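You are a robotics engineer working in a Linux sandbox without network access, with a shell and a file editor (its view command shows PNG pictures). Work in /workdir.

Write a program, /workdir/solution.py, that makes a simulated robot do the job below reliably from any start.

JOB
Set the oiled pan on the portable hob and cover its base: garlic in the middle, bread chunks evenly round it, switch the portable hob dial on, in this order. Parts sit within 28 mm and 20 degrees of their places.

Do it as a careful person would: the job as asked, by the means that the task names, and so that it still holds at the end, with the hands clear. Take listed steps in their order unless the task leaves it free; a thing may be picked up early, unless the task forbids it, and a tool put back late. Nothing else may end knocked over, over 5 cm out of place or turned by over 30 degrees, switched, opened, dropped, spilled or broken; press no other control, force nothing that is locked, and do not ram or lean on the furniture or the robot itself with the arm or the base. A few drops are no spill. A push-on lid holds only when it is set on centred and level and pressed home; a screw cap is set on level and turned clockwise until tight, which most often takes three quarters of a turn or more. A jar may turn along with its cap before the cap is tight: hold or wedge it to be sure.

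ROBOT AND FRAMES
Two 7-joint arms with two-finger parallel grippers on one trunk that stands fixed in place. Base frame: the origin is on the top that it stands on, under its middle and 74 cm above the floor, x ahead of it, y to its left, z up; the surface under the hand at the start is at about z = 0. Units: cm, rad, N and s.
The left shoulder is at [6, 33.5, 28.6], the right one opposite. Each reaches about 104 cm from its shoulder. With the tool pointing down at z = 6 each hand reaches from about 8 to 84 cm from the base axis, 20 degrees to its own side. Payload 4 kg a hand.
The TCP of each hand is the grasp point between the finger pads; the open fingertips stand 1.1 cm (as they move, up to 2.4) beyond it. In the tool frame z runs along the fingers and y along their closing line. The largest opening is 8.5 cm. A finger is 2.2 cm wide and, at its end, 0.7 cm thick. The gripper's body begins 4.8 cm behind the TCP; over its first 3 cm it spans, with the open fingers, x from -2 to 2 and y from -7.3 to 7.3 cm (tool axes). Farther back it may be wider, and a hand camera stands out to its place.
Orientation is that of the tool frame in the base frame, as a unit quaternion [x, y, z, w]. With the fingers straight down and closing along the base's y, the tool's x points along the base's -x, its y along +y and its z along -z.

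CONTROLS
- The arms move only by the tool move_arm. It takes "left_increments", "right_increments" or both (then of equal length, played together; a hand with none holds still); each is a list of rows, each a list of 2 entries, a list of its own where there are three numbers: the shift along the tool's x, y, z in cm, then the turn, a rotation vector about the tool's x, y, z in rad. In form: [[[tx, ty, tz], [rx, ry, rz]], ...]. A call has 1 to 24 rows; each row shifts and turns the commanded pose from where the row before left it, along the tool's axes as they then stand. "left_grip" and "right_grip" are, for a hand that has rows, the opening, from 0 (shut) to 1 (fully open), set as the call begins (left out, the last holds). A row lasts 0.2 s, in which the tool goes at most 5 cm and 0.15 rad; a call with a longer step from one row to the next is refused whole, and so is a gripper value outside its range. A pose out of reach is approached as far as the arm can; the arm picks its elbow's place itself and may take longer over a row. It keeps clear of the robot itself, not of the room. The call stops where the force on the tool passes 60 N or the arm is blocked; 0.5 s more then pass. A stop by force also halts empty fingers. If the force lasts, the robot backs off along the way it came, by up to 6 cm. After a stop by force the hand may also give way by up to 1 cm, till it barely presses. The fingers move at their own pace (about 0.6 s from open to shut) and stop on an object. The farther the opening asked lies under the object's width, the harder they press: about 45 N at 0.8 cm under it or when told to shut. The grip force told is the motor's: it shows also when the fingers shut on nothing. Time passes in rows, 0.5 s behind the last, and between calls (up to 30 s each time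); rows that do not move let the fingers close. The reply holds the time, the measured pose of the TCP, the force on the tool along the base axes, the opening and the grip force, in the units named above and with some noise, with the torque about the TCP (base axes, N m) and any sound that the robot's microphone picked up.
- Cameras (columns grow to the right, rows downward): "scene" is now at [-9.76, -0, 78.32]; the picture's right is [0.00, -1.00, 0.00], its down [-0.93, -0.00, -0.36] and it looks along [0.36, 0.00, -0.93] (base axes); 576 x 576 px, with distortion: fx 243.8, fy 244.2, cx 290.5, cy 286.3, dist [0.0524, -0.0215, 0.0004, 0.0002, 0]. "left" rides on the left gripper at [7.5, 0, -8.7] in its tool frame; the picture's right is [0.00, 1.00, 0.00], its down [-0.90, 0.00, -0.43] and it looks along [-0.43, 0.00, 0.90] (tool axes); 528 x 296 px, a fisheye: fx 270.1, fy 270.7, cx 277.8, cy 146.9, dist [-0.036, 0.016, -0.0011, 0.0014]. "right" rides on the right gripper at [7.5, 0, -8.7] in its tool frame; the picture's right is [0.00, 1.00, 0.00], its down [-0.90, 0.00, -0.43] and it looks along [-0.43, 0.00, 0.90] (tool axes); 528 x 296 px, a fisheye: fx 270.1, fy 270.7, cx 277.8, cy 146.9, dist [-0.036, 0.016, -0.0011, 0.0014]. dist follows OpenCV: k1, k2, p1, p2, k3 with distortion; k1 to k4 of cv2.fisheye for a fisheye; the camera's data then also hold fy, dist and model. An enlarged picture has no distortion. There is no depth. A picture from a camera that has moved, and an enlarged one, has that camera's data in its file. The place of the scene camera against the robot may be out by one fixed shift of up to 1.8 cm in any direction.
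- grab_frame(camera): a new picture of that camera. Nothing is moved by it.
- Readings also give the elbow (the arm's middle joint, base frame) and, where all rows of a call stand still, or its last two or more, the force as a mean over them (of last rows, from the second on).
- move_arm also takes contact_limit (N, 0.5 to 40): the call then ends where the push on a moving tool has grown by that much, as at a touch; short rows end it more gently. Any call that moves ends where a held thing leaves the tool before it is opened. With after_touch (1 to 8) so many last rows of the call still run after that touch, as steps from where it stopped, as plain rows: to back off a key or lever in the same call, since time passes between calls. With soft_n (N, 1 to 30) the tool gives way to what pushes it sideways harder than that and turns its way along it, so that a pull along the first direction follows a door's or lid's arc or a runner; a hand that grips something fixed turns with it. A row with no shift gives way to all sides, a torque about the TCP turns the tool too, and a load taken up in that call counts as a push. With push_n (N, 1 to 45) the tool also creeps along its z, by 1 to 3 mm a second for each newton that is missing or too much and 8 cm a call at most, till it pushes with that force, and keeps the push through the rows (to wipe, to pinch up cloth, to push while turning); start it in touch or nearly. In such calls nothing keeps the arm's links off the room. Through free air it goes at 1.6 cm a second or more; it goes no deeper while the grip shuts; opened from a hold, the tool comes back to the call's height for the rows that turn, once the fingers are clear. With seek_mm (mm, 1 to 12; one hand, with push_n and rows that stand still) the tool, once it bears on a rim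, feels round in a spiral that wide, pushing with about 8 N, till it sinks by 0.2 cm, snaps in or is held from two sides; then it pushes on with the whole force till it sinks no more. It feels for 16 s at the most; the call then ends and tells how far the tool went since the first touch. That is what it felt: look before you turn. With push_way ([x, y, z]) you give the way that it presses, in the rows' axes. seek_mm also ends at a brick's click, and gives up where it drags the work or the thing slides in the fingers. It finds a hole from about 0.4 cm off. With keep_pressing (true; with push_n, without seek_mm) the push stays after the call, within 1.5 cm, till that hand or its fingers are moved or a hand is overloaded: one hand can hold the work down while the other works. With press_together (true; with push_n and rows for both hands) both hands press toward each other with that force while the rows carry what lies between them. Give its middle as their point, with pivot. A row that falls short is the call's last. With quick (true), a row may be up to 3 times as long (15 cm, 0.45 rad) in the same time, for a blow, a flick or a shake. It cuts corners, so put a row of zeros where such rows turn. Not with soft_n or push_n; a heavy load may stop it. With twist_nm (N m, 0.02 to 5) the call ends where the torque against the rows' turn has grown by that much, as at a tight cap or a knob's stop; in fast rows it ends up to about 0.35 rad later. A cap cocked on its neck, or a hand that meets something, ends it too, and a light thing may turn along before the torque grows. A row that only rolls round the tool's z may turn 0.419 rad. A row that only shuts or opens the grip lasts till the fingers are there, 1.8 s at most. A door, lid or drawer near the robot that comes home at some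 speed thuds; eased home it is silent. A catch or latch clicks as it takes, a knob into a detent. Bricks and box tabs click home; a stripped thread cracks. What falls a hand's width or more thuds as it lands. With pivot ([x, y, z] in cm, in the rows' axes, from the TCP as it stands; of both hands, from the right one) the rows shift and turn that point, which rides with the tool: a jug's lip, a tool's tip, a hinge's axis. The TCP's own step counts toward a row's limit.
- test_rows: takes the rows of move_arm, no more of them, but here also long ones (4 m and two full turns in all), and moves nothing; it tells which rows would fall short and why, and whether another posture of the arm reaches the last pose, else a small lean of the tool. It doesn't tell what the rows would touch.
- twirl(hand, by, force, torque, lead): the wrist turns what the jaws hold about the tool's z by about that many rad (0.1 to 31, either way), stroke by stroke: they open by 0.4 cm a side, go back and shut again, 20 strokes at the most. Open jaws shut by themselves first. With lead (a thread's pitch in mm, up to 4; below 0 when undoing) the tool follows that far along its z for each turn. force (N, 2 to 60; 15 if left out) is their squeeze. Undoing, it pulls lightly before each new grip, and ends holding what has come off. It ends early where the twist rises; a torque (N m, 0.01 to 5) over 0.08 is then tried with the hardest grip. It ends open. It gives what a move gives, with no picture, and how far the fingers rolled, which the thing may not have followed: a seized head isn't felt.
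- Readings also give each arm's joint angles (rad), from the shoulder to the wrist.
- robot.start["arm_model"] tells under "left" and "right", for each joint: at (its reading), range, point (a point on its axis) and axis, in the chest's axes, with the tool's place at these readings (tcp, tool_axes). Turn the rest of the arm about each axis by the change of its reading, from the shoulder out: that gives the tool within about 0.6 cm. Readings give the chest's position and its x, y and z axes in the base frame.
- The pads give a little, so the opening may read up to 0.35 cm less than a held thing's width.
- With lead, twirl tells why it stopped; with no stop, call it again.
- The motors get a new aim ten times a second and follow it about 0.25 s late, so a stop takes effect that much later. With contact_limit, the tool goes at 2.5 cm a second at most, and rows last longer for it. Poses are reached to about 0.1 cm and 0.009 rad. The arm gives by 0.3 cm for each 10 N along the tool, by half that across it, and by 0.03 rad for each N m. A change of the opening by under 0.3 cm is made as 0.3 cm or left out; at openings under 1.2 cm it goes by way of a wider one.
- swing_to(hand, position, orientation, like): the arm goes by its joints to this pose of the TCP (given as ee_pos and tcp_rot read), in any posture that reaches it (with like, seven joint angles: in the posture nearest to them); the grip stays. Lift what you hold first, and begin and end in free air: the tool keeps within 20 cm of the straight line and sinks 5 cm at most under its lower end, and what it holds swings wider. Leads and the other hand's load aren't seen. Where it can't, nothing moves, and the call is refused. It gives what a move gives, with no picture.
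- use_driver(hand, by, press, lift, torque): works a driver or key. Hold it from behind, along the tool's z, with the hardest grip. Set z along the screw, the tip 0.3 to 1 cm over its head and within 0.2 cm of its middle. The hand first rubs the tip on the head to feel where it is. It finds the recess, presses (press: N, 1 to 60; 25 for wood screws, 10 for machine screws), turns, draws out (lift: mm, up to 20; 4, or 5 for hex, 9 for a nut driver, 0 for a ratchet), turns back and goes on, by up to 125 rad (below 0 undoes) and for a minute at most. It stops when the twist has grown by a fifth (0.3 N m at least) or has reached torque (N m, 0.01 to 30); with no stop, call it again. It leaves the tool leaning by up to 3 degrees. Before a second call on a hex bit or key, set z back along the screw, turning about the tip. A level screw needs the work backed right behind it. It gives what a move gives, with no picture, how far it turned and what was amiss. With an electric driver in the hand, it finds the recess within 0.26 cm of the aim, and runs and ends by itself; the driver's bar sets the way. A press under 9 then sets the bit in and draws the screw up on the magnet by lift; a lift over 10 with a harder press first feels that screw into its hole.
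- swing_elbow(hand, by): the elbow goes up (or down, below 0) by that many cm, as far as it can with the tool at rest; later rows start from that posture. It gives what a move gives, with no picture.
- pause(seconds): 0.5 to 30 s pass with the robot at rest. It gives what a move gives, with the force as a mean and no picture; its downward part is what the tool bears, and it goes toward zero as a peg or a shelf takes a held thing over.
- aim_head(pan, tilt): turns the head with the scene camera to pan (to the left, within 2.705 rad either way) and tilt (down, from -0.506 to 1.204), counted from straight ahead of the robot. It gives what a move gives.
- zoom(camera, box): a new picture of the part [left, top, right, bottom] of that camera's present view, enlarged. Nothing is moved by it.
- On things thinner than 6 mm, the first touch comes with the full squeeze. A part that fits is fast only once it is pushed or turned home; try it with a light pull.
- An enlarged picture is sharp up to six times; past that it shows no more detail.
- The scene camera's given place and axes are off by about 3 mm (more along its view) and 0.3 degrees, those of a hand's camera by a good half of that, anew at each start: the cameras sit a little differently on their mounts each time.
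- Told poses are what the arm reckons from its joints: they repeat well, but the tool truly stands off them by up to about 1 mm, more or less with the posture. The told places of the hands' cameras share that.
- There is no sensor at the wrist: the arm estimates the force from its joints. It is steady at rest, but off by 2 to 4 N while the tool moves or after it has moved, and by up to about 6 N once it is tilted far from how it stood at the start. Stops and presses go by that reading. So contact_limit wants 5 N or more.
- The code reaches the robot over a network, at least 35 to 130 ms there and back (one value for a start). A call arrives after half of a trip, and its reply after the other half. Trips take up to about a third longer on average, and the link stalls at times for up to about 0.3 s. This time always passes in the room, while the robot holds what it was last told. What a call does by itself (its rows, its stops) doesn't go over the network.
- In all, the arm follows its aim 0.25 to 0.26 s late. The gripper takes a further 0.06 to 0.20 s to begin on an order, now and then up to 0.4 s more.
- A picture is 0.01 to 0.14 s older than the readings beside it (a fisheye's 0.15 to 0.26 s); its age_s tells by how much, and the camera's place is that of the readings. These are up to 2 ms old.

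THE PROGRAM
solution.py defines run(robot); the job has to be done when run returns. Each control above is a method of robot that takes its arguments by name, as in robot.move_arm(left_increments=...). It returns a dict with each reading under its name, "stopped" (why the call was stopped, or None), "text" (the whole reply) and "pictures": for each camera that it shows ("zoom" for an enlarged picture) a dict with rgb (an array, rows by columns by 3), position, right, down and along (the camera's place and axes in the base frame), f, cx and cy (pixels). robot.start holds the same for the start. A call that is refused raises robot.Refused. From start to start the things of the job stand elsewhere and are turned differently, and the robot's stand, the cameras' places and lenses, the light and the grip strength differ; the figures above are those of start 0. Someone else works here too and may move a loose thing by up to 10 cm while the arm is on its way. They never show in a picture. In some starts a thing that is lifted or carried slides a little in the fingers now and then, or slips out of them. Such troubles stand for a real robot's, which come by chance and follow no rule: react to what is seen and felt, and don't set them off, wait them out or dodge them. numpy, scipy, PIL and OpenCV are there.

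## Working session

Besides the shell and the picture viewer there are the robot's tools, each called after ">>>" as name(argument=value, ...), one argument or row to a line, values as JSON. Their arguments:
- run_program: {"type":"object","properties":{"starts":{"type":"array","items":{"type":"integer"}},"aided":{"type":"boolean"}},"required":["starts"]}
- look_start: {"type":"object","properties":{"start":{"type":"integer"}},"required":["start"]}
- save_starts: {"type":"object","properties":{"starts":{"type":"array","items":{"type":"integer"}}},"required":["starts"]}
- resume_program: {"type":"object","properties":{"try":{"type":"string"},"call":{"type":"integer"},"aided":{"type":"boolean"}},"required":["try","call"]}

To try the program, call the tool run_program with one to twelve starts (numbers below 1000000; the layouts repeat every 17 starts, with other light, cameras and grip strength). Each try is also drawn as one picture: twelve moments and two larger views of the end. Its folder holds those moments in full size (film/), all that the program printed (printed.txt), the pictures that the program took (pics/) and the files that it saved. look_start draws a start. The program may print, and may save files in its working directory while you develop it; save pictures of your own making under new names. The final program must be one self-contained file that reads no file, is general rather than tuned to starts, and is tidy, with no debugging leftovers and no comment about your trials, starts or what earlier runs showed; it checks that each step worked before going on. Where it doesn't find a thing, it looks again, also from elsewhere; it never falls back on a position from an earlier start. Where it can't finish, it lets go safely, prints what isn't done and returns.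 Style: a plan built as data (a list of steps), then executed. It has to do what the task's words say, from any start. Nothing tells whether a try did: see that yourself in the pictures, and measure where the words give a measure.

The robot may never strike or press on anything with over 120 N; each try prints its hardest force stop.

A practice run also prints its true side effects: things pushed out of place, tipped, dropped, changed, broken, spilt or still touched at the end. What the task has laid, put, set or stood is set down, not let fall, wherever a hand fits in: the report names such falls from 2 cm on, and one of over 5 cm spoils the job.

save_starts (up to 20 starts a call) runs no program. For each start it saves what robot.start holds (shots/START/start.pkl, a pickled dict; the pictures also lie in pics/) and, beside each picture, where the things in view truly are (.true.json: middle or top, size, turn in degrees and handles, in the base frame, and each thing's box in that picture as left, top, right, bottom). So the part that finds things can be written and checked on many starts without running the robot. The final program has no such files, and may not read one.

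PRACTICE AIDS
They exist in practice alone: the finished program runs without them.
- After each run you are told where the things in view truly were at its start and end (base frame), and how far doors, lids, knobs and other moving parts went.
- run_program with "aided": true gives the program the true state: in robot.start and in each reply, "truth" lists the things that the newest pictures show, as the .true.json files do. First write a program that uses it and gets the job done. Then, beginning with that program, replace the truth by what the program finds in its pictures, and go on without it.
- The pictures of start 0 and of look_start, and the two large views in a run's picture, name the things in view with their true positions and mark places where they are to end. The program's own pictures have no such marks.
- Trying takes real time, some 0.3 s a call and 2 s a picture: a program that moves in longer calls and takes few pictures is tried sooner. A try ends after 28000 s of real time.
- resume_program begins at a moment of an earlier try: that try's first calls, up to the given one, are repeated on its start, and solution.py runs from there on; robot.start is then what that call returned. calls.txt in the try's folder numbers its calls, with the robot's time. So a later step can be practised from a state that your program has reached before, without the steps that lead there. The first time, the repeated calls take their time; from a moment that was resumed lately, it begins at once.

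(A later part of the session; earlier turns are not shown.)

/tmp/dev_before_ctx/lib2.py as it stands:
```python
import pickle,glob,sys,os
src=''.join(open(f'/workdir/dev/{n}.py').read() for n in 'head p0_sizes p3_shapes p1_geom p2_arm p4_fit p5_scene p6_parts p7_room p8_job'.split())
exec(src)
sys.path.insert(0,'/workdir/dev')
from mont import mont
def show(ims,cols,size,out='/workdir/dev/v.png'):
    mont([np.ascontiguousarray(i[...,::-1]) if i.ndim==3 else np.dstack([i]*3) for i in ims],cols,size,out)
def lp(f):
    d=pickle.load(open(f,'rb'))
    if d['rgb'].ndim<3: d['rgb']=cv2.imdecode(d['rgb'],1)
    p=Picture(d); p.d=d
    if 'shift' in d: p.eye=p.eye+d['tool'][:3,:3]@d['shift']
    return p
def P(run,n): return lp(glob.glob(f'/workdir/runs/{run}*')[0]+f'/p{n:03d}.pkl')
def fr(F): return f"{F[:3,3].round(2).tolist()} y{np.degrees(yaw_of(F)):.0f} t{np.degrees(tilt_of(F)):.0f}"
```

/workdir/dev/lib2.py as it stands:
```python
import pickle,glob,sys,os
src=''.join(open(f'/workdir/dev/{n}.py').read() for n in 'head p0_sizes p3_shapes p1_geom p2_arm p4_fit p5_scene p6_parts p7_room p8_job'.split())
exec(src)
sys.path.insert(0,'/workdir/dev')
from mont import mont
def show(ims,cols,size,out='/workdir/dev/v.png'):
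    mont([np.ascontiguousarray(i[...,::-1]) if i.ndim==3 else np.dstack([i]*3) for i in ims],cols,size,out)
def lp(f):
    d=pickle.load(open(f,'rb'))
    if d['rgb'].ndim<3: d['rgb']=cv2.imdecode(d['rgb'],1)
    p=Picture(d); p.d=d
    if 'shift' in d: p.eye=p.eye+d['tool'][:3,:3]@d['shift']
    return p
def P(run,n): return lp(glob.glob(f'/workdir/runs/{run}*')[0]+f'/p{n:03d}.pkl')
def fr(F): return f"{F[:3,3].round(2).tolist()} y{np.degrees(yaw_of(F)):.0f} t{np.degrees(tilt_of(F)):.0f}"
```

```bash
cd /workdir && cat dev/p5_scene.py dev/meas.py dev/k5.py dev/ed.py; ls runs | tail -5; ls runs/063* 
```

```text
# ------------------------------------------------------------------ finding the hob, the pan, the board and the leaflet

def match(pictures, feature, pattern, size, middle, reach, step, yaws=(0.0,)):
    """The level pose near a point at which a feature is most where a pattern is +1 and least where it is -1."""
    half = round(size / step)
    ticks, span = (step * np.arange(-count, count + 1) for count in (half, half + round(reach / step)))
    grid = middle + lattice(span, span)
    seen = [picture.shows(grid) for picture in pictures]
    layers = [feature(picture.sample(picture.rgb, grid)) * mask for picture, mask in zip(pictures, seen)]
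    field = (np.sum(layers, axis=0) / np.maximum(np.sum(seen, axis=0), 1)).astype(np.float32)
    best = None, -np.inf
    for yaw in yaws:
        signs = pattern(*np.moveaxis(carry(spin(2, -yaw), lattice(ticks, ticks)), -1, 0)[:2])
        kernel = (signs > 0) / (signs > 0).sum() - (signs < 0) / (signs < 0).sum()
        _, score, _, (across, down) = cv2.minMaxLoc(cv2.matchTemplate(field, kernel.astype(np.float32), cv2.TM_CCORR))
        if score > best[1]:
            best = upright(grid[down + half, across + half], yaw), score
    return best


def rim_of(value, inner, edge, outer):
    return 1.0 * ((inner <= value) & (value < edge)) - ((edge <= value) & (value < outer))


def ramp(value, low, high):
    return np.clip((value - np.float32(low)) / (high - low), 0, 1)


def table_tone(pictures):
    """The tones of the bare table, which is the brightest large thing in view."""
    grid = lattice(np.arange(12, 48, 0.5), np.arange(-45, 45, 0.5))
    tone = np.vstack([tones(picture.sample(picture.rgb, grid))[picture.shows(grid)] for picture in pictures])
    return np.median(tone[tone[:, 2] > np.percentile(tone[:, 2], 70)], axis=0)


def find_hob(pictures):
    """The frame in the middle of the hob's white ring, turned so that the dial is where it belongs."""
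    def thin_line(rgb):
        return ramp(cv2.morphologyEx(tones(rgb)[..., 2], cv2.MORPH_TOPHAT, np.ones((5, 5))), 0.1, 0.6)

    ring, clear = match(pictures, thin_line, lambda x, y: rim_of(abs(np.hypot(x, y) - RING_RADIUS), 0, 0.25, 0.8),
                        10, np.array([35, 0, HOB_TOP]), 35, 0.2)
    hob, bright = match(pictures, lambda rgb: ramp(rgb[..., 1], 50, 110),
                        lambda x, y: rim_of(np.hypot(x - DIAL[0], y - DIAL[1]), 0, DIAL_RADIUS, 2.6),
                        19, ring[:3, 3] + DIAL[2] * UP, 0, 0.2, turns(240))
    return raised(hob, -DIAL[2]) if clear > 0.2 and bright > 0.3 else None


def find_dial(picture, near):
    """The frame on the dial's top, with x along its red pointer."""
    top, bright = match([picture], lambda rgb: ramp(rgb[..., 1], 45, 80),
                        lambda x, y: rim_of(np.hypot(x, y), 0.7 * DIAL_RADIUS, DIAL_RADIUS, 1.25 * DIAL_RADIUS),
                        2.2, near, 1.5, 0.03)
    dial, red = match([picture], lambda rgb: ramp(tones(rgb)[..., 0], 0.15, 0.5),
                      lambda x, y: rim_of(abs(y), 0, 0.12, 0.5) * (abs(x - 0.9) < 0.4), 1.5, top[:3, 3], 0, 0.03, turns(180))
    return dial if bright > 0.3 and red > 0.15 else None


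def find_oil(pictures, white, near, reach):
    """The middle of the oil in a pan that stands near a point, and how well it is seen."""
    def olive(rgb):
        tone = tones(rgb, white)
        return ramp(tone[..., 1] - 1.5 * abs(tone[..., 0]), 0.1, 0.25)

    return match(pictures, olive, lambda x, y: rim_of(np.hypot(x, y), OIL_RADIUS - 1.2, OIL_RADIUS, OIL_RADIUS + 1.2),
                 10, near + PAN_FLOOR * UP, reach, max(0.08, reach / 150))


def find_pan(pictures, white, near, reach):
    """The frame under the middle of the pan's base, with x along its handle."""
    oil, oily = find_oil(pictures, white, near, reach)
    pan, dark = match(pictures, lambda rgb: 1 - ramp(rgb[..., 1], 45, 80),
                      lambda x, y: rim_of(abs(y), 0, 1.0, 2.4) * (abs(x - 19) < 4),
                      24, oil[:3, 3] + (HANDLE[:, 2].mean() - PAN_FLOOR) * UP, 0, 0.25, turns(180))
    return raised(pan, near[2] - pan[2, 3]) if oily > 0.3 and dark > 0.25 else None


def find_board(pictures, white):
    """The frame on the middle of the board's top."""
    def search(near, reach, step, yaws):
        return match(pictures, lambda rgb: ramp(tones(rgb, white)[..., 0], 0.1, 0.3),
                     lambda x, y: rim_of(np.maximum(abs(x), abs(y)), BOARD_HALF - 2, BOARD_HALF, BOARD_HALF + 2),
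                     20, near, reach, step, yaws)

    board, _ = search(np.array([35, -15, BOARD_TOP]), 40, 0.5, turns(72)[:18])
    board, brown = search(board[:3, 3], 1.2, 0.15, yaw_of(board) + np.linspace(-0.06, 0.06, 13))
    return board if brown > 0.35 else None


def find_leaflet(pictures):
    """The frame at the middle of the leaflet's foot, z up its face: the sloping plane on which the pictures agree."""
    face = np.roll(lattice(np.arange(-70, 50, 0.25), np.arange(0.5, 9, 0.25)), 1, axis=-1)
    window = np.ones(int(8 * LEAFLET_HALF))
    best = None, 0.0
    for ahead in np.arange(38, 68, 0.4):
        for yaw in np.linspace(-0.12, 0.12, 9):
            frame = upright((ahead, -25, 0), yaw) @ spin(1, LEAFLET_LEAN) @ pose((0, 25, 0))
            points = carry(frame, face)
            layers = [tones(picture.sample(picture.rgb, points))[..., 2] for picture in pictures]
            layers = np.array([np.tanh(6 * (layer - blurred(layer, 2.5))) * picture.shows(points, 3)
                               for layer, picture in zip(layers, pictures)])
            agree = np.convolve((layers.sum(0) ** 2 - (layers ** 2).sum(0)).mean(0), window / len(window), "same")
            if agree.max() > best[1]:
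                best = frame @ pose((0, face[0, agree.argmax(), 1], 0)), agree.max()
    return best[0] if best[1] > 0.2 else None
import numpy as np,sys
# start: dial, pan(x,y,yaw), garlic(x,y,yaw), chunks
R={
1029:((23.8,1.9),(35.8,13.7,-149),(39.2,8.2,-90),[(39.2,2.8,-90),(34.5,4.2,-132),(43.7,3.9,-43),(34.9,13.0,136),(33.6,8.6,178),(44.7,8.3,2),(39.5,14.1,88),(43.9,12.5,47)]),
1030:((23.8,-8.1),(35.6,3.7,-150),(38.9,-1.6,-88),[(34.8,3.1,134),(39.1,4.2,89),(33.2,-1.5,-180),(44.4,-1.9,-3),(38.8,-7.2,-91),(43.4,-6.4,-43),(43.4,2.7,47),(34.2,-5.8,-134)]),
1031:((23.8,1.9),(36.3,13.7,-153),(39.4,8.1,-91),[(44.8,7.7,-1),(43.4,3.1,-45),(34.8,4.1,-133),(44.1,12.3,41),(39.1,2.6,-90),(39.5,13.0,83),(35.2,12.7,133),(33.6,8.3,180)]),
1032:((23.8,6.9),(35.5,18.5,-148),(39.0,13.1,-89),[(34.4,8.9,-132),(38.9,7.6,-85),(43.4,17.8,49),(34.6,17.7,138),(38.9,18.6,93),(43.3,8.5,-41),(33.9,13.1,179),(44.4,13.3,0)]),
1033:((18.8,1.9),(30.4,13.7,-148),(34.0,8.3,-88),[(29.6,13.0,138),(38.9,8.3,1),(29.4,4.0,-132),(33.9,13.8,93),(34.0,2.8,-88),(38.6,3.8,-43),(38.6,12.7,46),(28.2,8.2,-176)]),
1034:((23.8,-3.1),(35.2,9.2,-146),(38.9,4.0,-87),[(33.9,3.6,-175),(38.6,9.5,90),(34.3,8.1,139),(43.2,8.7,53),(44.4,4.3,4),(34.6,-0.8,-131),(43.5,-0.5,-39),(39.2,-1.5,-88)]),
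1035:((23.8,1.9),(35.4,13.6,-150),(38.9,7.9,-90),[(34.4,12.8,137),(33.8,3.9,-132),(38.4,2.4,-93),(44.0,8.0,-4),(38.7,13.6,92),(42.7,3.2,-43),(43.2,12.4,46),(33.0,8.1,179)]),
1036:((23.8,1.9),(36.0,14.0,-152),(39.0,8.6,-94),[(33.2,8.7,-179),(39.2,14.0,86),(34.7,13.2,134),(44.6,8.1,0),(34.0,4.4,-135),(43.0,3.5,-47),(43.5,12.6,48),(38.6,2.7,-94)]),
1037:((18.8,-3.1),(30.9,9.4,-151),(34.3,3.8,-92),[(38.4,-0.8,-47),(33.8,-1.9,-97),(30.2,8.7,134),(34.4,8.8,90),(39.6,3.5,-1),(38.8,7.9,41),(29.2,-0.1,-140),(28.6,4.1,174)]),
1038:((23.8,1.9),(35.5,14.2,-149),(38.7,8.8,-91),[(43.0,4.2,-49),(38.7,3.9,-88),(43.4,13.3,47),(33.3,9.1,179),(38.9,14.4,92),(34.3,4.6,-134),(34.5,13.4,136),(44.4,8.7,2)]),
1039:((23.8,1.9),(36.2,13.8,-151),(39.5,8.3,-90),[(39.2,2.5,-93),(35.6,13.1,134),(40.0,13.7,89),(44.4,12.3,45),(34.1,8.6,176),(34.7,4.1,-134),(45.2,7.9,5),(43.7,3.3,-47)]),
1040:((23.8,6.9),(35.4,19.5,-152),(38.6,14.1,-93),[(38.3,8.4,-92),(33.7,9.9,-135),(34.5,18.5,133),(44.1,13.6,-3),(33.0,14.3,-179),(39.0,19.6,85),(43.4,18.0,44),(42.6,9.2,-46)]),
1041:((23.8,1.9),(35.8,13.7,-149),(39.2,8.3,-90),[(43.5,3.5,-43),(39.1,2.7,-86),(39.3,14.0,89),(35.0,13.2,138),(44.6,8.1,1),(33.6,8.5,-180),(43.7,12.7,47),(34.6,4.0,-130)]),
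1042:((23.8,6.9),(35.8,18.6,-150),(39.1,13.2,-90),[(34.8,8.6,-127),(44.8,13.1,-3),(34.9,17.7,136),(33.8,13.3,-178),(39.1,7.6,-92),(43.7,17.5,47),(39.3,18.1,91),(43.4,8.4,-43)]),
1043:((23.8,-8.1),(35.7,3.6,-150),(39.1,-1.8,-91),[(43.6,2.6,44),(33.4,-1.5,176),(35.0,3.0,133),(44.7,-1.9,0),(39.2,3.9,91),(38.9,-7.3,-89),(43.3,-6.4,-45),(34.3,-5.8,-132)]),
1044:((23.8,1.9),(37.7,13.5,-157),(40.4,7.9,-98),[(34.7,8.6,167),(45.7,6.8,-7),(39.4,2.0,-100),(44.0,2.6,-53),(35.1,4.3,-141),(41.3,13.2,81),(36.7,12.8,130),(45.6,11.1,42)]),
1045:((23.8,6.9),(35.3,19.1,-151),(38.8,13.5,-88),[(44.3,13.5,-3),(38.5,8.1,-90),(33.7,12.9,-172),(34.5,8.8,-132),(38.8,19.0,89),(43.2,8.8,-43),(43.2,17.9,47),(33.9,17.5,139)]),
}
h=lambda a:np.array([np.cos(np.radians(a)),np.sin(np.radians(a))]); w=lambda a:abs((a+180)%360-180); n=np.linalg.norm
def measure(R):
  for s,(d,p,g,C) in R.items():
    ring=np.add(d,(15,6.5)); c=p[:2]-6.4*h(p[2]-90); out=f'{s} pan {n(c-ring):.1f} cm {w(p[2]+150):.0f} deg'
    for name,o,t in (('from pan',c,p[2]+150),('from hob',ring,0)):
        e=[(n(g[:2]-o),w(g[2]+90-t))]; ks=set()
        for q in C:
            k=round((np.degrees(np.arctan2(*(q[:2]-o)[::-1]))-t)/45)%8; ks.add(k); e.append((n(q[:2]-o-5.8*h(45*k+t)),w(q[2]-45*k-t)))
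        out+=f' | {name}: {max(x[0] for x in e):.1f} cm {max(x[1] for x in e):.0f} deg, {len(ks)} places'
    print(out)
if __name__=='__main__': measure(R)
exec(open('/workdir/dev/lib2.py').read())
import json
def load(f):
    d=json.load(open(f[:-4]+'.json')); d['rgb']=cv2.imread(f)[:185,:,::-1].copy(); return Picture(d)
for run,ring in (('063_start1044',(38.8,8.4)),('062_start1034',(38.8,3.4)),('063_start1040',(38.8,13.4))):
    fs=sorted(glob.glob(f'/workdir/runs/{run}/pics/*_right.png')); V={f:load(f) for f in fs}
    white=table_tone([V[f] for f in fs[3:7]]); out=[]
    for a,b in zip(fs,fs[1:]):
        A,B=V[a],V[b]
        if 17<A.eye[0]-B.eye[0]<23 and abs(A.eye[1]-ring[1])<1.5 and abs(B.eye[1]-ring[1])<1.5:
            F=find_pan([A,B],white,np.array([*ring,5.2]),4); out.append(f"{a[-13:-10]}: "+('none' if F is None else f"{(F[:2,3]-ring).round(1)} {np.degrees(yaw_of(F))-120:.0f}"))
    print(run,' | '.join(out))
def sub(f,old,new):
    f='/workdir/dev/'+f+'.py'; s=open(f).read(); assert s.count(old)==1,(f,old,s.count(old)); open(f,'w').write(s.replace(old,new))
def cut(f,a,b,new):
    f='/workdir/dev/'+f+'.py'; s=open(f).read(); i=s.index(a); j=s.index(b,i) if b else len(s); open(f,'w').write(s[:i]+new+s[j:])
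063_start1041
063_start1042
063_start1043
063_start1044
063_start1045
runs/063_start1038:
calls.txt
film
film.png
pics
printed.txt
solution.py

runs/063_start1039:
calls.txt
film
film.png
pics
printed.txt
solution.py

runs/063_start1040:
calls.txt
film
film.png
pics
printed.txt
solution.py

runs/063_start1041:
calls.txt
film
film.png
pics
printed.txt
solution.py

runs/063_start1042:
calls.txt
film
film.png
pics
printed.txt
solution.py

runs/063_start1043:
calls.txt
film
film.png
pics
printed.txt
solution.py

runs/063_start1044:
calls.txt
film
film.png
pics
printed.txt
solution.py

runs/063_start1045:
calls.txt
film
film.png
pics
printed.txt
solution.py
```

```bash
cd /workdir && sed -n 1,100p runs/063_start1044/calls.txt | cut -c1-200; cat runs/063_start1044/printed.txt; python dev/k5.py; cat dev/log.py
```

```text
1 5.0 s move_arm
2 12.2 s swing_to
3 13.9 s move_arm
4 22.9 s swing_to
5 26.5 s move_arm
6 27.4 s swing_elbow
7 27.4 s grab_frame
8 29.4 s move_arm
9 30.2 s swing_elbow
10 30.3 s grab_frame
11 33.1 s move_arm
12 34.3 s swing_elbow
13 34.4 s zoom
14 39.9 s move_arm
15 41.1 s move_arm
16 43.6 s swing_elbow
17 43.6 s zoom
18 49.2 s move_arm
19 49.2 s grab_frame
20 49.3 s zoom
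21 52.5 s move_arm
22 52.5 s grab_frame
23 52.6 s zoom
24 54.7 s move_arm
25 54.8 s grab_frame
26 54.8 s zoom
27 57.8 s move_arm
28 57.9 s grab_frame
29 57.9 s zoom
30 89.6 s move_arm
31 91.4 s move_arm
32 91.5 s grab_frame
33 94.2 s move_arm
34 94.3 s grab_frame
35 97.5 s move_arm
36 97.6 s grab_frame
37 100.1 s move_arm
38 100.2 s grab_frame
39 102.4 s move_arm
40 105.8 s move_arm
41 108.1 s move_arm
42 108.2 s grab_frame
43 110.5 s move_arm
44 110.6 s grab_frame
45 112.2 s move_arm
46 113.3 s move_arm
47 118.7 s move_arm
48 120.8 s move_arm
49 122.2 s move_arm
50 123.8 s move_arm
51 125.5 s move_arm
52 131.0 s move_arm
53 131.8 s move_arm
54 137.3 s move_arm
55 138.8 s move_arm
56 138.9 s grab_frame
57 141.5 s move_arm
58 141.5 s grab_frame
59 145.4 s move_arm
60 145.4 s zoom
61 147.8 s move_arm
62 147.9 s zoom
63 179.4 s move_arm
64 183.8 s move_arm
65 183.9 s zoom
66 185.3 s move_arm
67 187.5 s move_arm
68 188.9 s move_arm
69 190.2 s move_arm
70 191.6 s move_arm
71 192.3 s move_arm
72 193.1 s move_arm
73 194.4 s move_arm
74 195.8 s move_arm
75 197.2 s move_arm
76 198.5 s move_arm
77 199.9 s move_arm
78 201.2 s move_arm
79 202.6 s move_arm
80 203.9 s move_arm
81 205.3 s move_arm
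82 206.6 s move_arm
83 208.0 s move_arm
84 209.3 s move_arm
85 210.7 s move_arm
86 212.1 s move_arm
87 213.0 s move_arm
88 218.4 s move_arm
89 222.1 s move_arm
90 223.5 s move_arm
91 225.8 s move_arm
92 227.6 s move_arm
93 227.7 s zoom
94 231.7 s move_arm
95 232.5 s swing_elbow
96 232.6 s zoom
97 238.2 s move_arm
98 243.2 s move_arm
99 243.2 s zoom
100 244.7 s move_arm
lay a bread chunk in place 1: the bread chunk has slipped
lay a bread chunk in place 1: the bread chunk has slipped
Done: the pan is on the hob with its base covered, and the hob is on.
063_start1044 071: [ 1.6 -0.6] -8 | 181: [ 1.6 -0.7] -8 | 313: [ 1.4 -0.8] -8 | 707: [ 1.5 -0.9] -8
062_start1034 071: [0.3 0.6] 4 | 035: [0.3 0.6] 4 | 134: [0.3 0.6] 4 | 216: [0.3 0.6] 4 | 343: [0.3 0.6] 4 | 154: [0.3 0.6] 4 | 312: [0.3 0.6] 4 | 449: [0.3 0.6] 4 | 521: [0.3 0.6] 4 | 707: [0.3 0.6] 4 | 809: [0.3 0.6] 4 | 882: [0.3 0.6] 4
063_start1040 071: [-0.1  0.8] -2 | 545: [-0.2  0.8] -2


# ---- development logging
import pickle as _pk, time as _tm, traceback as _tb
_run=run; _N=[0]; _S={}
import builtins as _bi
def _say(*a): _bi.print(f"[{_S.get('t',0):.0f}]",*a,file=open('log.txt','a'))
def print(*a):
    _say('!!',*a)
    if a[0]!='oil': _bi.print(str(a[0])[:90])
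def _f(F): return f"{F[:3,3].round(2).tolist()} y{np.degrees(yaw_of(F)):.0f} t{np.degrees(tilt_of(F)):.0f}"
def _true(name,P):
    T=[t for t in _S.get('truth',[]) if t['name']==name]
    if not T: return ''
    t=min(T,key=lambda t:length(P-t['centre'])); return f" TRUE {t['centre']} y{t.get('yaw')} t{t.get('tilt')}"
class _Spy:
    def __init__(s,r):
        s.r=r; s.start=dict(r.start); s.Refused=r.Refused
        if s.start.get('time',0)>1:
            s.start.update(r.pause(seconds=.5)); s.start['pictures']={a:r.grab_frame(camera=a)['pictures'][a] for a in('left','right')}
            if 'arm_model' not in s.start: s.start['arm_model']=_pk.load(open('/workdir/shots/7/start.pkl','rb'))['arm_model']
    def __getattr__(s,n):
        def call(**k):
            o=getattr(s.r,n)(**k); _S['t']=o.get('time',_S.get('t',0)); _S['n']=_S.get('n',0)+1
            if o.get('truth'): _S['truth']=o['truth']
            if o.get('stopped'): _say('STOP',o['stopped'][11:].split(';')[0][:70]); _S['stops']=_S.get('stops',0)+1
            if n in('zoom','grab_frame'):
                _N[0]+=1; p=dict(list(o['pictures'].values())[0]); c=_S.get('cook'); a=getattr(c,k['camera'])
                p['rgb']=cv2.imencode('.png',p['rgb'])[1] if _S.get('keep',1) else None
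                p.update(truth=o.get('truth'),who=[f.name for f in _tb.extract_stack()][-6:-1],tool=a.pose,opening=a.opening,shift=a.lens_shift.copy(),white=c.white.get(a),t=_S['t'],
                         held=c.load and (c.load.part.kind.name,c.load.grip),hob=c.room.hob,pan=c.room.pan)
                _pk.dump(p,open(f'p{_N[0]:03d}.pkl','wb'))
            if n in('swing_to',): _say(n,k['hand'])
            for a in('left','right'):
                q=o.get(a+'_joint angles')
                if q and _S['t']>25 and (a+'_increments' in k or k.get('hand')==a) and (q[5]<.3 or abs(q[2])>1.3) and q!=_S.get('lq'): _S['lq']=q; _say('posture',a,n,q)
            return o
        return call
def _wrap(cls,name,after):
    f=getattr(cls,name)
    def g(self,*a,**k):
        t=_tm.process_time(); r=f(self,*a,**k); m=after(self,r,*a); d=_tm.process_time()-t
        if m: _say(name,m,f'({d:.0f}s)' if d>4 else '')
        return r
    setattr(cls,name,g)
_q0=quality
def quality(s,f): _S['q']=q=_q0(s,f); return q
_i0=Cook.__init__
def _init(s,r): _i0(s,r); _S['cook']=s
Cook.__init__=_init
_wrap(Cook,'examine',lambda c,r,p:f"{_f(p.frame)} q{_S['q']:.2f} p{_N[0]}"+_true(p.kind.name,p.frame[:3,3]))
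_wrap(Cook,'glance',lambda c,r,p:f"{r} {_f(p.frame)} q{_S['q']:.2f} p{_N[0]}"+_true(p.kind.name,p.frame[:3,3]))
_wrap(Cook,'pick',lambda c,r,m:f"cost {m.cost:.1f} w{m.width:.2f} gap {m.gap} slant {np.degrees(np.pi-tilt_of(c.right.pose)):.0f} {' '.join(_S['g'][-2:])}{'' if m.lifted else ' DRAG'} goal {_f(m.goal)} call {_S['n']}")
def _held(c,r):
    F=c.right.pose@inv(c.load.grip)
    return f"{r} F{c.right.reading('grasp_force')} {_f(F)}"+_true(c.load.part.kind.name,F[:3,3])
_wrap(Cook,'holds',_held)
_e0=Cook.examine
def _ex(c,p):
    try: _e0(c,p)
    except Trouble: _say('examine FAILED',_f(p.frame),f"q{_S['q']:.2f} p{_N[0]}"+_true(p.kind.name,p.frame[:3,3])); raise
Cook.examine=_ex
_wrap(Cook,'measure_pan',lambda c,r,*a:r and _f(c.room.pan)+_true('oiled pan',c.room.pan[:3,3]) or 'NONE')
_wrap(Cook,'look_at_dial',lambda c,r,*a:_f(r)+f" shift {c.right.lens_shift.round(2)}"+_true('portable hob dial',r[:3,3]))
_wrap(Cook,'lower_pan',lambda c,r,*a:_f(c.room.pan))
_s0=Cook.survey
def _sv(c):
    t=_tm.process_time(); _s0(c); r=c.room
    _say('survey',f'({_tm.process_time()-t:.0f}s) shift',c.right.lens_shift.round(2),'hob',_f(r.hob),'board',r.board is not None and _f(r.board),'leaflet',r.leaflet is not None and _f(r.leaflet),f"call {_S['n']}")
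    print('   ',' | '.join(p.kind.name[0]+str(p.frame[:3,3].round(1).tolist())+f"y{np.degrees(yaw_of(p.frame)):.0f}"+(f" t{np.degrees(tilt_of(p.frame)):.0f}" if tilt_of(p.frame)>.05 else '') for p in r.parts))
Cook.survey=_sv
PLAN=[(s[0],getattr(Cook,s[1].__name__) if s[1].__name__ in('survey',) else s[1],*s[2:]) for s in PLAN]
_wrap(Arm,'grip',lambda a,r,o:_S.setdefault('g',[]).append(f'{o:.2f}>{a.opening}/{a.reading("grasp_force")}') or 0)
def print(*a):
    _say('!!',*a)
    e=_sys.exc_info()[1]
    if e is not None and not isinstance(e,Trouble): _say('EXC',_tb.format_exc()[-900:])
    if a[0].strip(): _bi.print(str(a[0])[:70])
import sys as _sys
def run(robot):
    t=_tm.time()
    try: _run(_Spy(robot))
    finally: _say('END real',round(_tm.time()-t),'cpu',round(_tm.process_time()),'pics',_N[0],'calls',_S['n'])
```

```bash
cd /workdir && cat dev/head.py dev/p0_sizes.py dev/p1_geom.py dev/p2_arm.py
```

```text
"""Set the oiled pan on the hob, lay the garlic in its middle and the bread round it, and switch the hob on.

All things are found with the hands' cameras. The left hand carries the pan by its rim; the right hand moves the food and
turns the dial. PLAN, at the end, lists the steps. Lengths are in cm, angles in rad, and poses are 4 x 4 matrices.
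"""
from contextlib import suppress
from copy import copy
from dataclasses import dataclass
from functools import partial
from itertools import chain, product

import cv2
import numpy as np
from numpy.linalg import inv
from scipy.spatial import ConvexHull
from scipy.spatial.transform import Rotation


# ------------------------------------------------------------------ the things' sizes (cm), and the leaflet's picture

HOB_TOP, RING_RADIUS = 5.2, 9.2
HOB_CORNERS = (-17.95, -13.45, -HOB_TOP), (12.95, 13.45, 0)
DIAL, DIAL_RADIUS = np.array([-15, -6.5, 2.1]), 1.6
DIAL_ON = np.radians(-45)
PAN_FLOOR, OIL_RADIUS, RIM_RADIUS, RIM_HEIGHT, WALL_LEAN = 0.5, 8.7, 10.65, 4.5, 0.33
HANDLE, HANDLE_RADIUS = np.array([[12.5, 0, 3.9], [23.6, 0, 5.4]]), 1.1
BOARD_TOP, BOARD_HALF = 1.6, 12
LEAFLET_HALF, LEAFLET_LENGTH, LEAFLET_LEAN = 21, 30, 0.47

HANDLE_HEADING, GARLIC_HEADING = np.radians(120), np.radians(-90)
BREAD_PLACES = [(5.55, turn) for turn in (0, 90, 180, 270)] + [(6.3, turn) for turn in (45, 135, 225, 315)]


# ------------------------------------------------------------------ poses and pictures

UP = np.array([0.0, 0.0, 1.0])


class Trouble(Exception):
    """A move or a look did not give what it should."""


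def pose(place=(0, 0, 0), rotation=np.eye(3)):
    """One pose, or one for each of many places, as 4 x 4 matrices."""
    result = np.tile(np.eye(4), (*np.shape(place)[:-1], 1, 1))
    result[..., :3, :3], result[..., :3, 3] = rotation, place
    return result


def spin(axis, angle):
    """The poses that turn about the x (0), y (1) or z (2) axis."""
    a, b = (axis + 1) % 3, (axis + 2) % 3
    result = np.tile(np.eye(4), (*np.shape(angle), 1, 1))
    result[..., a, a] = result[..., b, b] = np.cos(angle)
    result[..., b, a], result[..., a, b] = np.sin(angle), -np.sin(angle)
    return result


def upright(place, yaw):
    return pose(place) @ spin(2, yaw)


def downward(place, yaw, pitch=0.0):
    """A tool pose with the fingers down, the camera on the side of yaw, and the fingers pitched towards it."""
    return upright(place, yaw) @ spin(0, np.pi) @ spin(1, pitch)


def raised(frame, height):
    return pose(np.multiply.outer(height, UP)) @ frame


def backed(tool, distance):
    return tool @ pose(np.multiply.outer(distance, -UP))


def carry(frames, points):
    """Points given in one or many frames, in the axes that those frames stand in."""
    return points @ np.swapaxes(frames[..., :3, :3], -1, -2) + frames[..., None, :3, 3]


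def heading(angle):
    return np.stack([np.cos(angle), np.sin(angle), 0 * angle], -1)


def yaw_of(frame):
    return np.arctan2(frame[1, 0], frame[0, 0])


def tilt_of(frames):
    return np.arccos(np.clip(frames[..., 2, 2], -1, 1))


def wrapped(angle):
    return (angle + np.pi) % (2 * np.pi) - np.pi


def lattice(xs, ys):
    """A grid of points on the plane z = 0."""
    return np.dstack([*np.meshgrid(xs, ys), np.zeros((len(ys), len(xs)))])


def turns(count):
    return np.arange(count) * 2 * np.pi / count


def length(vectors):
    return np.linalg.norm(vectors, axis=-1)


def apart(a, b):
    """Distance and angle between two poses."""
    cosine = (np.trace(a[:3, :3].T @ b[:3, :3]) - 1) / 2
    return length(a[:3, 3] - b[:3, 3]), np.arccos(np.clip(cosine, -1, 1))


def between(a, b, share):
    turn = Rotation.from_matrix(a[:3, :3].T @ b[:3, :3]).as_rotvec()
    return pose(a[:3, 3] + share * (b[:3, 3] - a[:3, 3]), a[:3, :3] @ Rotation.from_rotvec(share * turn).as_matrix())


class Picture:
    """A hand camera's picture, with the geometry that links its pixels to the base frame."""

    def __init__(self, data):
        self.rgb = data.get("rgb")
        self.eye = np.array(data["position"], float)
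        self.axes = np.array([data["right"], data["down"], data["along"]], float)
        self.focal = np.array([data["f"], data.get("fy", data["f"])])
        self.middle = np.array([data["cx"], data["cy"]])
        self.bend = data["dist"] if data.get("model") == "fisheye" else None

    def pixels(self, points):
        local = (points - self.eye) @ self.axes.T
        if self.bend is None:
            return self.middle + self.focal * local[..., :2] / local[..., 2:]
        radius = length(local[..., :2]) + 1e-9
        angle = np.arctan2(radius, local[..., 2])
        bent = angle * np.polyval([*self.bend[::-1], 1], angle ** 2)
        return self.middle + self.focal * local[..., :2] * (bent / radius)[..., None]

    def ground(self, pixels, level):
        """Where pixels of an enlarged picture lie on a level plane."""
        rays = (pixels - self.middle) / self.focal @ self.axes[:2] + self.axes[2]
        return self.eye + rays * (level - self.eye[2]) / np.minimum(rays[..., 2:], -1e-3)

    def shows(self, points, border=0.0):
        at = self.pixels(points)
        ahead = (points - self.eye) @ self.axes[2] > 0.6 * length(points - self.eye)
        return ahead & (at >= border).all(-1) & (at <= np.array(self.rgb.shape[1::-1]) - 1 - border).all(-1)

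    def scale_at(self, point):
        """Pixels per centimetre at a point."""
        return self.focal[0] / length(point - self.eye)

    def around(self, point, radius, pixel):
        """The part of an enlarged picture round a point, reduced to pixels of that size where it is finer."""
        middle, scale = self.pixels(point), self.scale_at(point)
        low, high = (np.clip(middle + side * radius * scale, 0, self.rgb.shape[1::-1]).astype(int) for side in (-1, 1))
        size = np.rint((high - low) * min(1, 1 / (pixel * scale))).astype(int)
        part, factor = copy(self), size / (high - low)
        part.rgb = cv2.resize(self.rgb[low[1]:high[1], low[0]:high[0]], size.tolist(), interpolation=cv2.INTER_AREA)
        part.focal, part.middle = self.focal * factor, (self.middle - low + 0.5) * factor - 0.5
        return part

    def sample(self, image, points):
        """The image, which has this picture's size, where a grid of points falls in it."""
        at = self.pixels(points).astype(np.float32)
        return cv2.remap(image, at[..., 0], at[..., 1], cv2.INTER_LINEAR)


# ------------------------------------------------------------------ solids, as functions that tell how far off points are

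def beyond(excess):
    return length(np.maximum(excess, 0)) + np.minimum(excess.max(-1), 0)


def block(frame, low, high):
    back, middle, half = inv(frame), np.add(low, high) / 2, np.subtract(high, low) / 2
    return lambda points: beyond(np.abs(carry(back, points) - middle) - half)


def column(foot, radius, top):
    return lambda points: beyond(np.stack([length(points[..., :2] - foot[:2]) - radius, points[..., 2] - top], -1))


def off_segment(points, a, b):
    along = np.subtract(b, a)
    share = np.clip((points - a) @ along / (along @ along), 0, 1)
    return length(points - a - share[..., None] * along)


def clearance(solids, frames, balls):
    """The least gap between the solids and a set of balls (x, y, z, radius) that is given in one or many frames."""
    centres = carry(frames, balls[..., :3])
    return np.min([(solid(centres) - balls[..., 3]).min(-1) for solid in solids], axis=0)


def as_balls(points):
    return np.concatenate([points, 0 * points[..., :1]], -1)


# ------------------------------------------------------------------ the arms

FULL_OPENING, SHUT, FAINT_SQUEEZE = 8.5, 0.3, 0.25
PAD_HALF_WIDTH, PAD_THICKNESS, PAD_LENGTH = 1.1, 0.75, 3.75
JOINT_RESERVES, LEAST_BENDS = np.array([0.3, 0.3, 0.05, 0.9, 0.1, 0.2]), np.array([0.3, 0.45])
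OPEN_SPACE, BULGES, CLIMB = np.array([48, 0, 0]), (0, 4, 9, 15), 1.5
STILL = [[0, 0, 0], [0, 0, 0]]

# The hand as balls (x, y, z, radius): a finger, counted from its pad's face and tip, and the rest in the tool frame.
PAD = np.array([(x, y, -up, 0) for x in np.linspace(-PAD_HALF_WIDTH, PAD_HALF_WIDTH, 5) for y in (0, PAD_THICKNESS)
                for up in np.linspace(0, 0.75 * PAD_LENGTH, 4)])
BACK = np.array([(side * (0.73 + 0.62 * share), 1.4 + 1.95 * share, -0.65 - 4.2 * share, 0)
                 for side in (-1, 0, 1) for share in np.linspace(0, 1, 7)])
LINK = np.array([(x, y, z, 0) for x in (-1.95, 1.95) for y, z in ((-0.3, -5.4), (1.0, -4.6), (2.3, -4.5))]
                + [(0, 2.0, -6.0, 1.5)])
FINGER = np.vstack([PAD, BACK, LINK])
FLANK = np.array([(0, 5.3, -5.5, 1.6), (0, 5.7, -7.6, 1.6), (0, 2.0, -6.8, 2.1), (5.0, 2.5, -16, 3.3)])
PALM = np.vstack([FLANK, FLANK * [1, -1, 1, 1], (0, 0, -6.8, 2.1), (-4.3, 0, -10.5, 2.7), (8.2, 0, -10, 2.7),
                  (0, 0, -12, 4.2), (0, 0, -16, 4.2), (0, 0, -21, 4.8), (0, 0, -26, 4.8), (0, 0, -31, 5.5)])


def fingertip(opening):
    """How far the fingertips stand beyond the TCP; they swing on links."""
    return np.sqrt(5.75 ** 2 - (opening / 2 - 0.57) ** 2) - 3.3


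def hand_balls(opening, gap=0.0):
    """The hand in the tool frame for one or many openings, each finger moved out by a further gap."""
    opening = np.asarray(opening, float)
    finger = FINGER + np.stack([0 * opening, opening / 2 + gap, fingertip(opening), 0 * opening], -1)[..., None, :]
    return np.concatenate([finger, finger * [1, -1, 1, 1], np.broadcast_to(PALM, (*opening.shape, *PALM.shape))], -2)


def eased(count):
    """Shares of a way, for rows that start and end gently."""
    pace = np.minimum(1, np.minimum(np.arange(count) + 1, count - np.arange(count)) / 2.5)
    return np.cumsum(pace) / pace.sum()


def line(start, goal, step=2.5, turn_step=0.12):
    far, turn = apart(start, goal)
    return [between(start, goal, share) for share in eased(int(max(far / step, turn / turn_step)) + 2)]


def straight(start, goal):
    """A line between two poses, or no rows at all if they are as good as the same."""
    return line(start, goal) if apart(start, goal)[0] > 0.05 else []


class Arm:
    """One arm: its reach with the elbow upright, its moves, its fingers and its camera."""

    def __init__(self, robot, side):
        self.robot, self.side, self.reply = robot, side, robot.start
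        model = robot.start["arm_model"][side]
        shoulder, elbow, wrist = (np.array(model["point"][i]) for i in (1, 3, 5))
        self.foot = np.add(robot.start["chest position"], model["point"][0])
        self.shoulder = np.array([*self.foot[:2], robot.start["chest position"][2] + shoulder[2]])
        self.upper, self.fore, self.hand = length(elbow - shoulder), length(wrist - elbow), length(model["tcp"] - wrist)
        self.sense = float(np.sign(model["axis"][0][2]))
        self.limits = np.array(model["range"])[[0, 1, 3, 4, 5, 6], 1]
        self.lens = Picture(robot.start["pictures"][side])
        self.mount = inv(self.pose) @ pose(self.lens.eye, self.lens.axes.T)
        self.lens_shift = np.zeros(3)

    def reading(self, name):
        return np.array(self.reply[f"{self.side}_{name}"], float)

    @property
    def pose(self):
        return pose(self.reading("ee_pos"), Rotation.from_quat(self.reading("tcp_rot")).as_matrix())

    @property
    def opening(self):
        return float(self.reading("width"))

    def squeeze(self):
        """The grip force. One reading is noisy, so a faint one is taken twice more."""
        readings = [self.reading("grasp_force")]
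        while 0.1 < max(readings) < 3 and len(readings) < 3:
            self.order([STILL])
            readings.append(self.reading("grasp_force"))
        return float(np.mean(readings))

    def solid(self):
        joints = [self.pose[:3, 3], backed(self.pose, self.hand)[:3, 3], self.reading("elbow"), self.shoulder]
        return lambda points: np.min([off_segment(points, a, b) - radius
                                      for a, b, radius in zip(joints, joints[1:], (10, 6, 6))], axis=0)

    def angles(self, tools):
        """The six angles that give tool poses with the elbow upright."""
        x, y, z = np.moveaxis(backed(tools, self.hand)[..., :3, 3] - self.shoulder, -1, 0)
        cosine = (x * x + y * y + z * z - self.upper ** 2 - self.fore ** 2) / (2 * self.upper * self.fore)
        bend = np.arccos(np.clip(cosine, -1, 1))
        lean = np.arctan2(np.hypot(x, y), z) - np.arctan2(self.fore * np.sin(bend), self.upper + self.fore * np.cos(bend))
        swing = np.arctan2(y, x)
        rest = spin(1, -lean - bend) @ spin(2, -swing) @ tools
        return np.stack([swing, lean, bend, np.arctan2(rest[..., 1, 2], rest[..., 0, 2]), tilt_of(rest),
                         np.arctan2(-rest[..., 2, 1], rest[..., 2, 0])], -1)

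    def tool_at(self, angles):
        swing, lean, bend, twist, nod, roll = np.moveaxis(angles, -1, 0)
        elbow = pose(self.shoulder) @ spin(2, swing) @ spin(1, lean) @ pose(self.upper * UP)
        wrist = elbow @ spin(1, bend) @ pose(self.fore * UP)
        return wrist @ spin(2, twist) @ spin(1, nod) @ spin(2, roll + np.pi) @ pose(self.hand * UP)

    def reaches(self, paths, reserve=1.0):
        """Whether the arm can pass along each path, a row of close poses, with its wrist before the trunk."""
        angles = self.angles(np.asarray(paths))
        return ((np.abs(angles) < self.limits - reserve * JOINT_RESERVES).all((-1, -2))
                & (np.sign(self.foot[1]) * angles[..., 0] > 0.2 * reserve - np.pi / 2).all(-1)
                & (angles[..., [2, 4]] > reserve * LEAST_BENDS).all((-1, -2))
                & (np.abs(np.diff(angles, axis=-2)) < 2).all((-1, -2)))

    def arc(self, start, goal, bulge=0.0, step=3.5):
        """Poses from start to goal with all joints turning evenly, off their stops; it may bulge into open space."""
        first, last = self.angles(start), self.angles(goal)
        inward = (OPEN_SPACE - (start + goal)[:3, 3] / 2) * [1, 1, 0]

        def at(shares):
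            shifts = np.outer(bulge * np.sin(np.pi * shares), inward / length(inward))
            return pose(shifts) @ self.tool_at(first + np.outer(shares, last - first))

        rough = at(np.linspace(0, 1, 11))
        far, turn = 10 * np.max([apart(a, b) for a, b in zip(rough, rough[1:])], axis=0)
        return [*at(eased(int(max(far / step, turn / 0.135)) + 3)[:-1]), goal]

    def low_ways(self, start, goal, free):
        """Paths that keep to the height of their lower end, and climb only where the poses there are not free."""
        levels = min(start[2, 3], goal[2, 3]) + np.arange(0, 16, 0.5)
        for bulge in BULGES:
            path = np.array([start, *self.arc(start, goal, bulge)])
            heights = levels[free(raised(path[:, None], levels - path[:, 2, 3:])).argmax(1)]
            heights[[0, -1]], rows = (start[2, 3], goal[2, 3]), np.arange(len(path))
            path = raised(path, (heights - CLIMB * abs(rows[:, None] - rows)).max(1) - path[:, 2, 3])
            yield straight(start, path[0]) + list(path[1:]) + straight(path[-1], goal)

    def high_ways(self, start, goal):
        """Paths that rise at their start and come down on their goal, those that stray least first."""
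        heights = 0, 3, 7, 12, 20, 28
        for up, down, bulge in sorted(product(heights, heights, BULGES), key=sum):
            first, last = raised(start, up), raised(goal, down)
            yield straight(start, first) + self.arc(first, last, bulge) + straight(last, goal)

    def route(self, goal, solids, balls, low):
        """A path to a pose that keeps the balls clear, a low one where so asked; only near its ends may it be tight."""
        ends = np.array([self.pose, goal])
        gaps = clearance(solids, ends, balls)

        def free(margin, tools):
            eased_off = gaps - 0.3 + 0.2 * length(tools[..., None, :3, 3] - ends[:, :3, 3])
            return clearance(solids, tools, balls) >= np.minimum(margin, eased_off.min(-1))

        for margin in (2.5, 1.2):
            for path in chain(self.low_ways(*ends, partial(free, margin)) if low else (), self.high_ways(*ends)):
                if self.reaches(path, 0.4) and free(margin, np.array(path)).all():
                    return path
        raise Trouble(f"the {self.side} arm has no free way")

    def order(self, rows, **options):
        self.reply = self.robot.move_arm(**{f"{self.side}_increments": rows}, **options)

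    def follow(self, path, slack=0.6, **options):
        """Move through the poses and come to rest on the last. A stop counts as arriving if it is within the slack."""
        steps = [inv(a) @ b for a, b in zip([self.pose] + path, path)]
        rows = [[step[:3, 3].tolist(), Rotation.from_matrix(step[:3, :3]).as_rotvec().tolist()] for step in steps] + [STILL]
        for first in range(0, len(rows), 24):
            self.order(rows[first:first + 24], **options)
            if self.reply["stopped"]:
                break
        far, turn = apart(self.pose, path[-1])
        if max(far, 7 * turn) > slack:
            raise Trouble(f"the {self.side} arm ended {far:.1f} cm and {turn:.2f} rad short ({self.reply['stopped']})")

    def slide(self, goal, step=2.5, **options):
        self.follow(line(self.pose, goal, step), **options)

    def posture(self, tool):
        """The seven joint angles that give a tool pose with the elbow upright."""
        swing, lean, bend, twist, nod, roll = self.angles(tool).tolist()
        return [self.sense * swing, lean, 0.0, bend, -self.sense * twist, nod, -self.sense * roll]

    @property
    def at_ease(self):
        """Whether the arm has the posture that its moves are planned for; it picks its own, and may turn its wrist over."""
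        joints = self.reading("joint angles")
        return (joints[5] > 0 and abs(joints[2]) < 1 and abs(joints - self.posture(self.pose)).max() < 2
                and self.reaches(self.pose[None], 0.4))

    def swing(self, goal):
        """Go to a pose in free air by the joints, ending with the elbow upright."""
        self.reply = self.robot.swing_to(hand=self.side, position=goal[:3, 3].tolist(), like=self.posture(goal),
                                         orientation=Rotation.from_matrix(goal[:3, :3]).as_quat().tolist())

    def lift_elbow(self):
        """Bring the elbow upright again where it has drifted aside."""
        if abs(self.reading("joint angles")[2]) > 0.5:
            self.reply = self.robot.swing_elbow(hand=self.side, by=30)

    def grip(self, opening):
        """Set the fingers and wait until they have come to rest."""
        order = {f"{self.side}_grip": float(np.clip(opening / FULL_OPENING, 0, 1))}
        self.order([STILL] * 3, **order)
        for _ in range(5):
            before = self.opening
            if abs(before - opening) < 0.1:
                break
            self.order([STILL] * 2, **order if abs(before - opening) > 0.4 else {})
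            if abs(self.opening - before) < 0.05 and not self.reply["stopped"]:
                break

    def close_gently(self, width, force):
        """Close on a soft thing of about this width until it presses back with the force; tells whether it does.

        The fingers make no short moves, so each short step begins by opening them. Asked for much more than first touch,
        they overshoot and leave a dent."""
        opening = width + 0.05
        while opening > 0.6 * width:
            if self.opening < opening + 0.4:
                self.grip(opening + 0.55)
            self.grip(opening)
            felt = self.squeeze()
            if felt > force:
                return True
            opening -= 0.05 if felt > FAINT_SQUEEZE else 0.08
        return False

    def taken(self, data):
        picture = Picture(data)
        picture.eye += self.pose[:3, :3] @ self.lens_shift
        return picture

    def look(self):
        return self.taken(self.robot.grab_frame(camera=self.side)["pictures"][self.side])

    def zoom(self, box):
        return self.taken(self.robot.zoom(camera=self.side, box=[int(round(edge)) for edge in box])["pictures"]["zoom"])

    def pixel_of(self, point):
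        """Where a point given in the tool frame shows in this hand's camera."""
        return self.lens.pixels((inv(self.mount) @ [*point, 1])[:3] @ self.lens.axes + self.lens.eye)

    def look_wide(self):
        """The part of the view that lies above the open fingers."""
        picture = self.look()
        picture.rgb = picture.rgb[:int(self.pixel_of([PAD_HALF_WIDTH, 0, fingertip(FULL_OPENING)])[1]) - 8]
        return picture

    def look_sharp(self):
        """The middle of the wide view, enlarged."""
        middle, bottom = self.pixel_of([PAD_HALF_WIDTH, 0, fingertip(FULL_OPENING)])
        return self.zoom([middle - 0.47 * self.lens.focal[0], 0, middle + 0.47 * self.lens.focal[0], bottom - 8])

    def look_closely(self, point, radius):
        """An enlarged picture of what lies within a radius of a point."""
        local = (inv(self.pose) @ [*point, 1])[:3]
        half, size = self.lens.focal[0] * radius / length(local - self.mount[:3, 3]), np.array(self.lens.rgb.shape[1::-1])
        middle = np.clip(self.pixel_of(local), half, size - half)
        return self.zoom([*np.maximum(middle - half, 0), *np.minimum(middle + half, size)])

    def aimed_at(self, point, distance, yaw=0.0, pitch=0.25):
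        """The tool pose whose camera has the point at a distance, in the part of its view above the fingers."""
        tool = downward((0, 0, 0), yaw, pitch)
        camera = tool @ self.mount @ spin(0, 0.2) @ pose(distance * UP)
        return pose(point - camera[:3, 3]) @ tool
```

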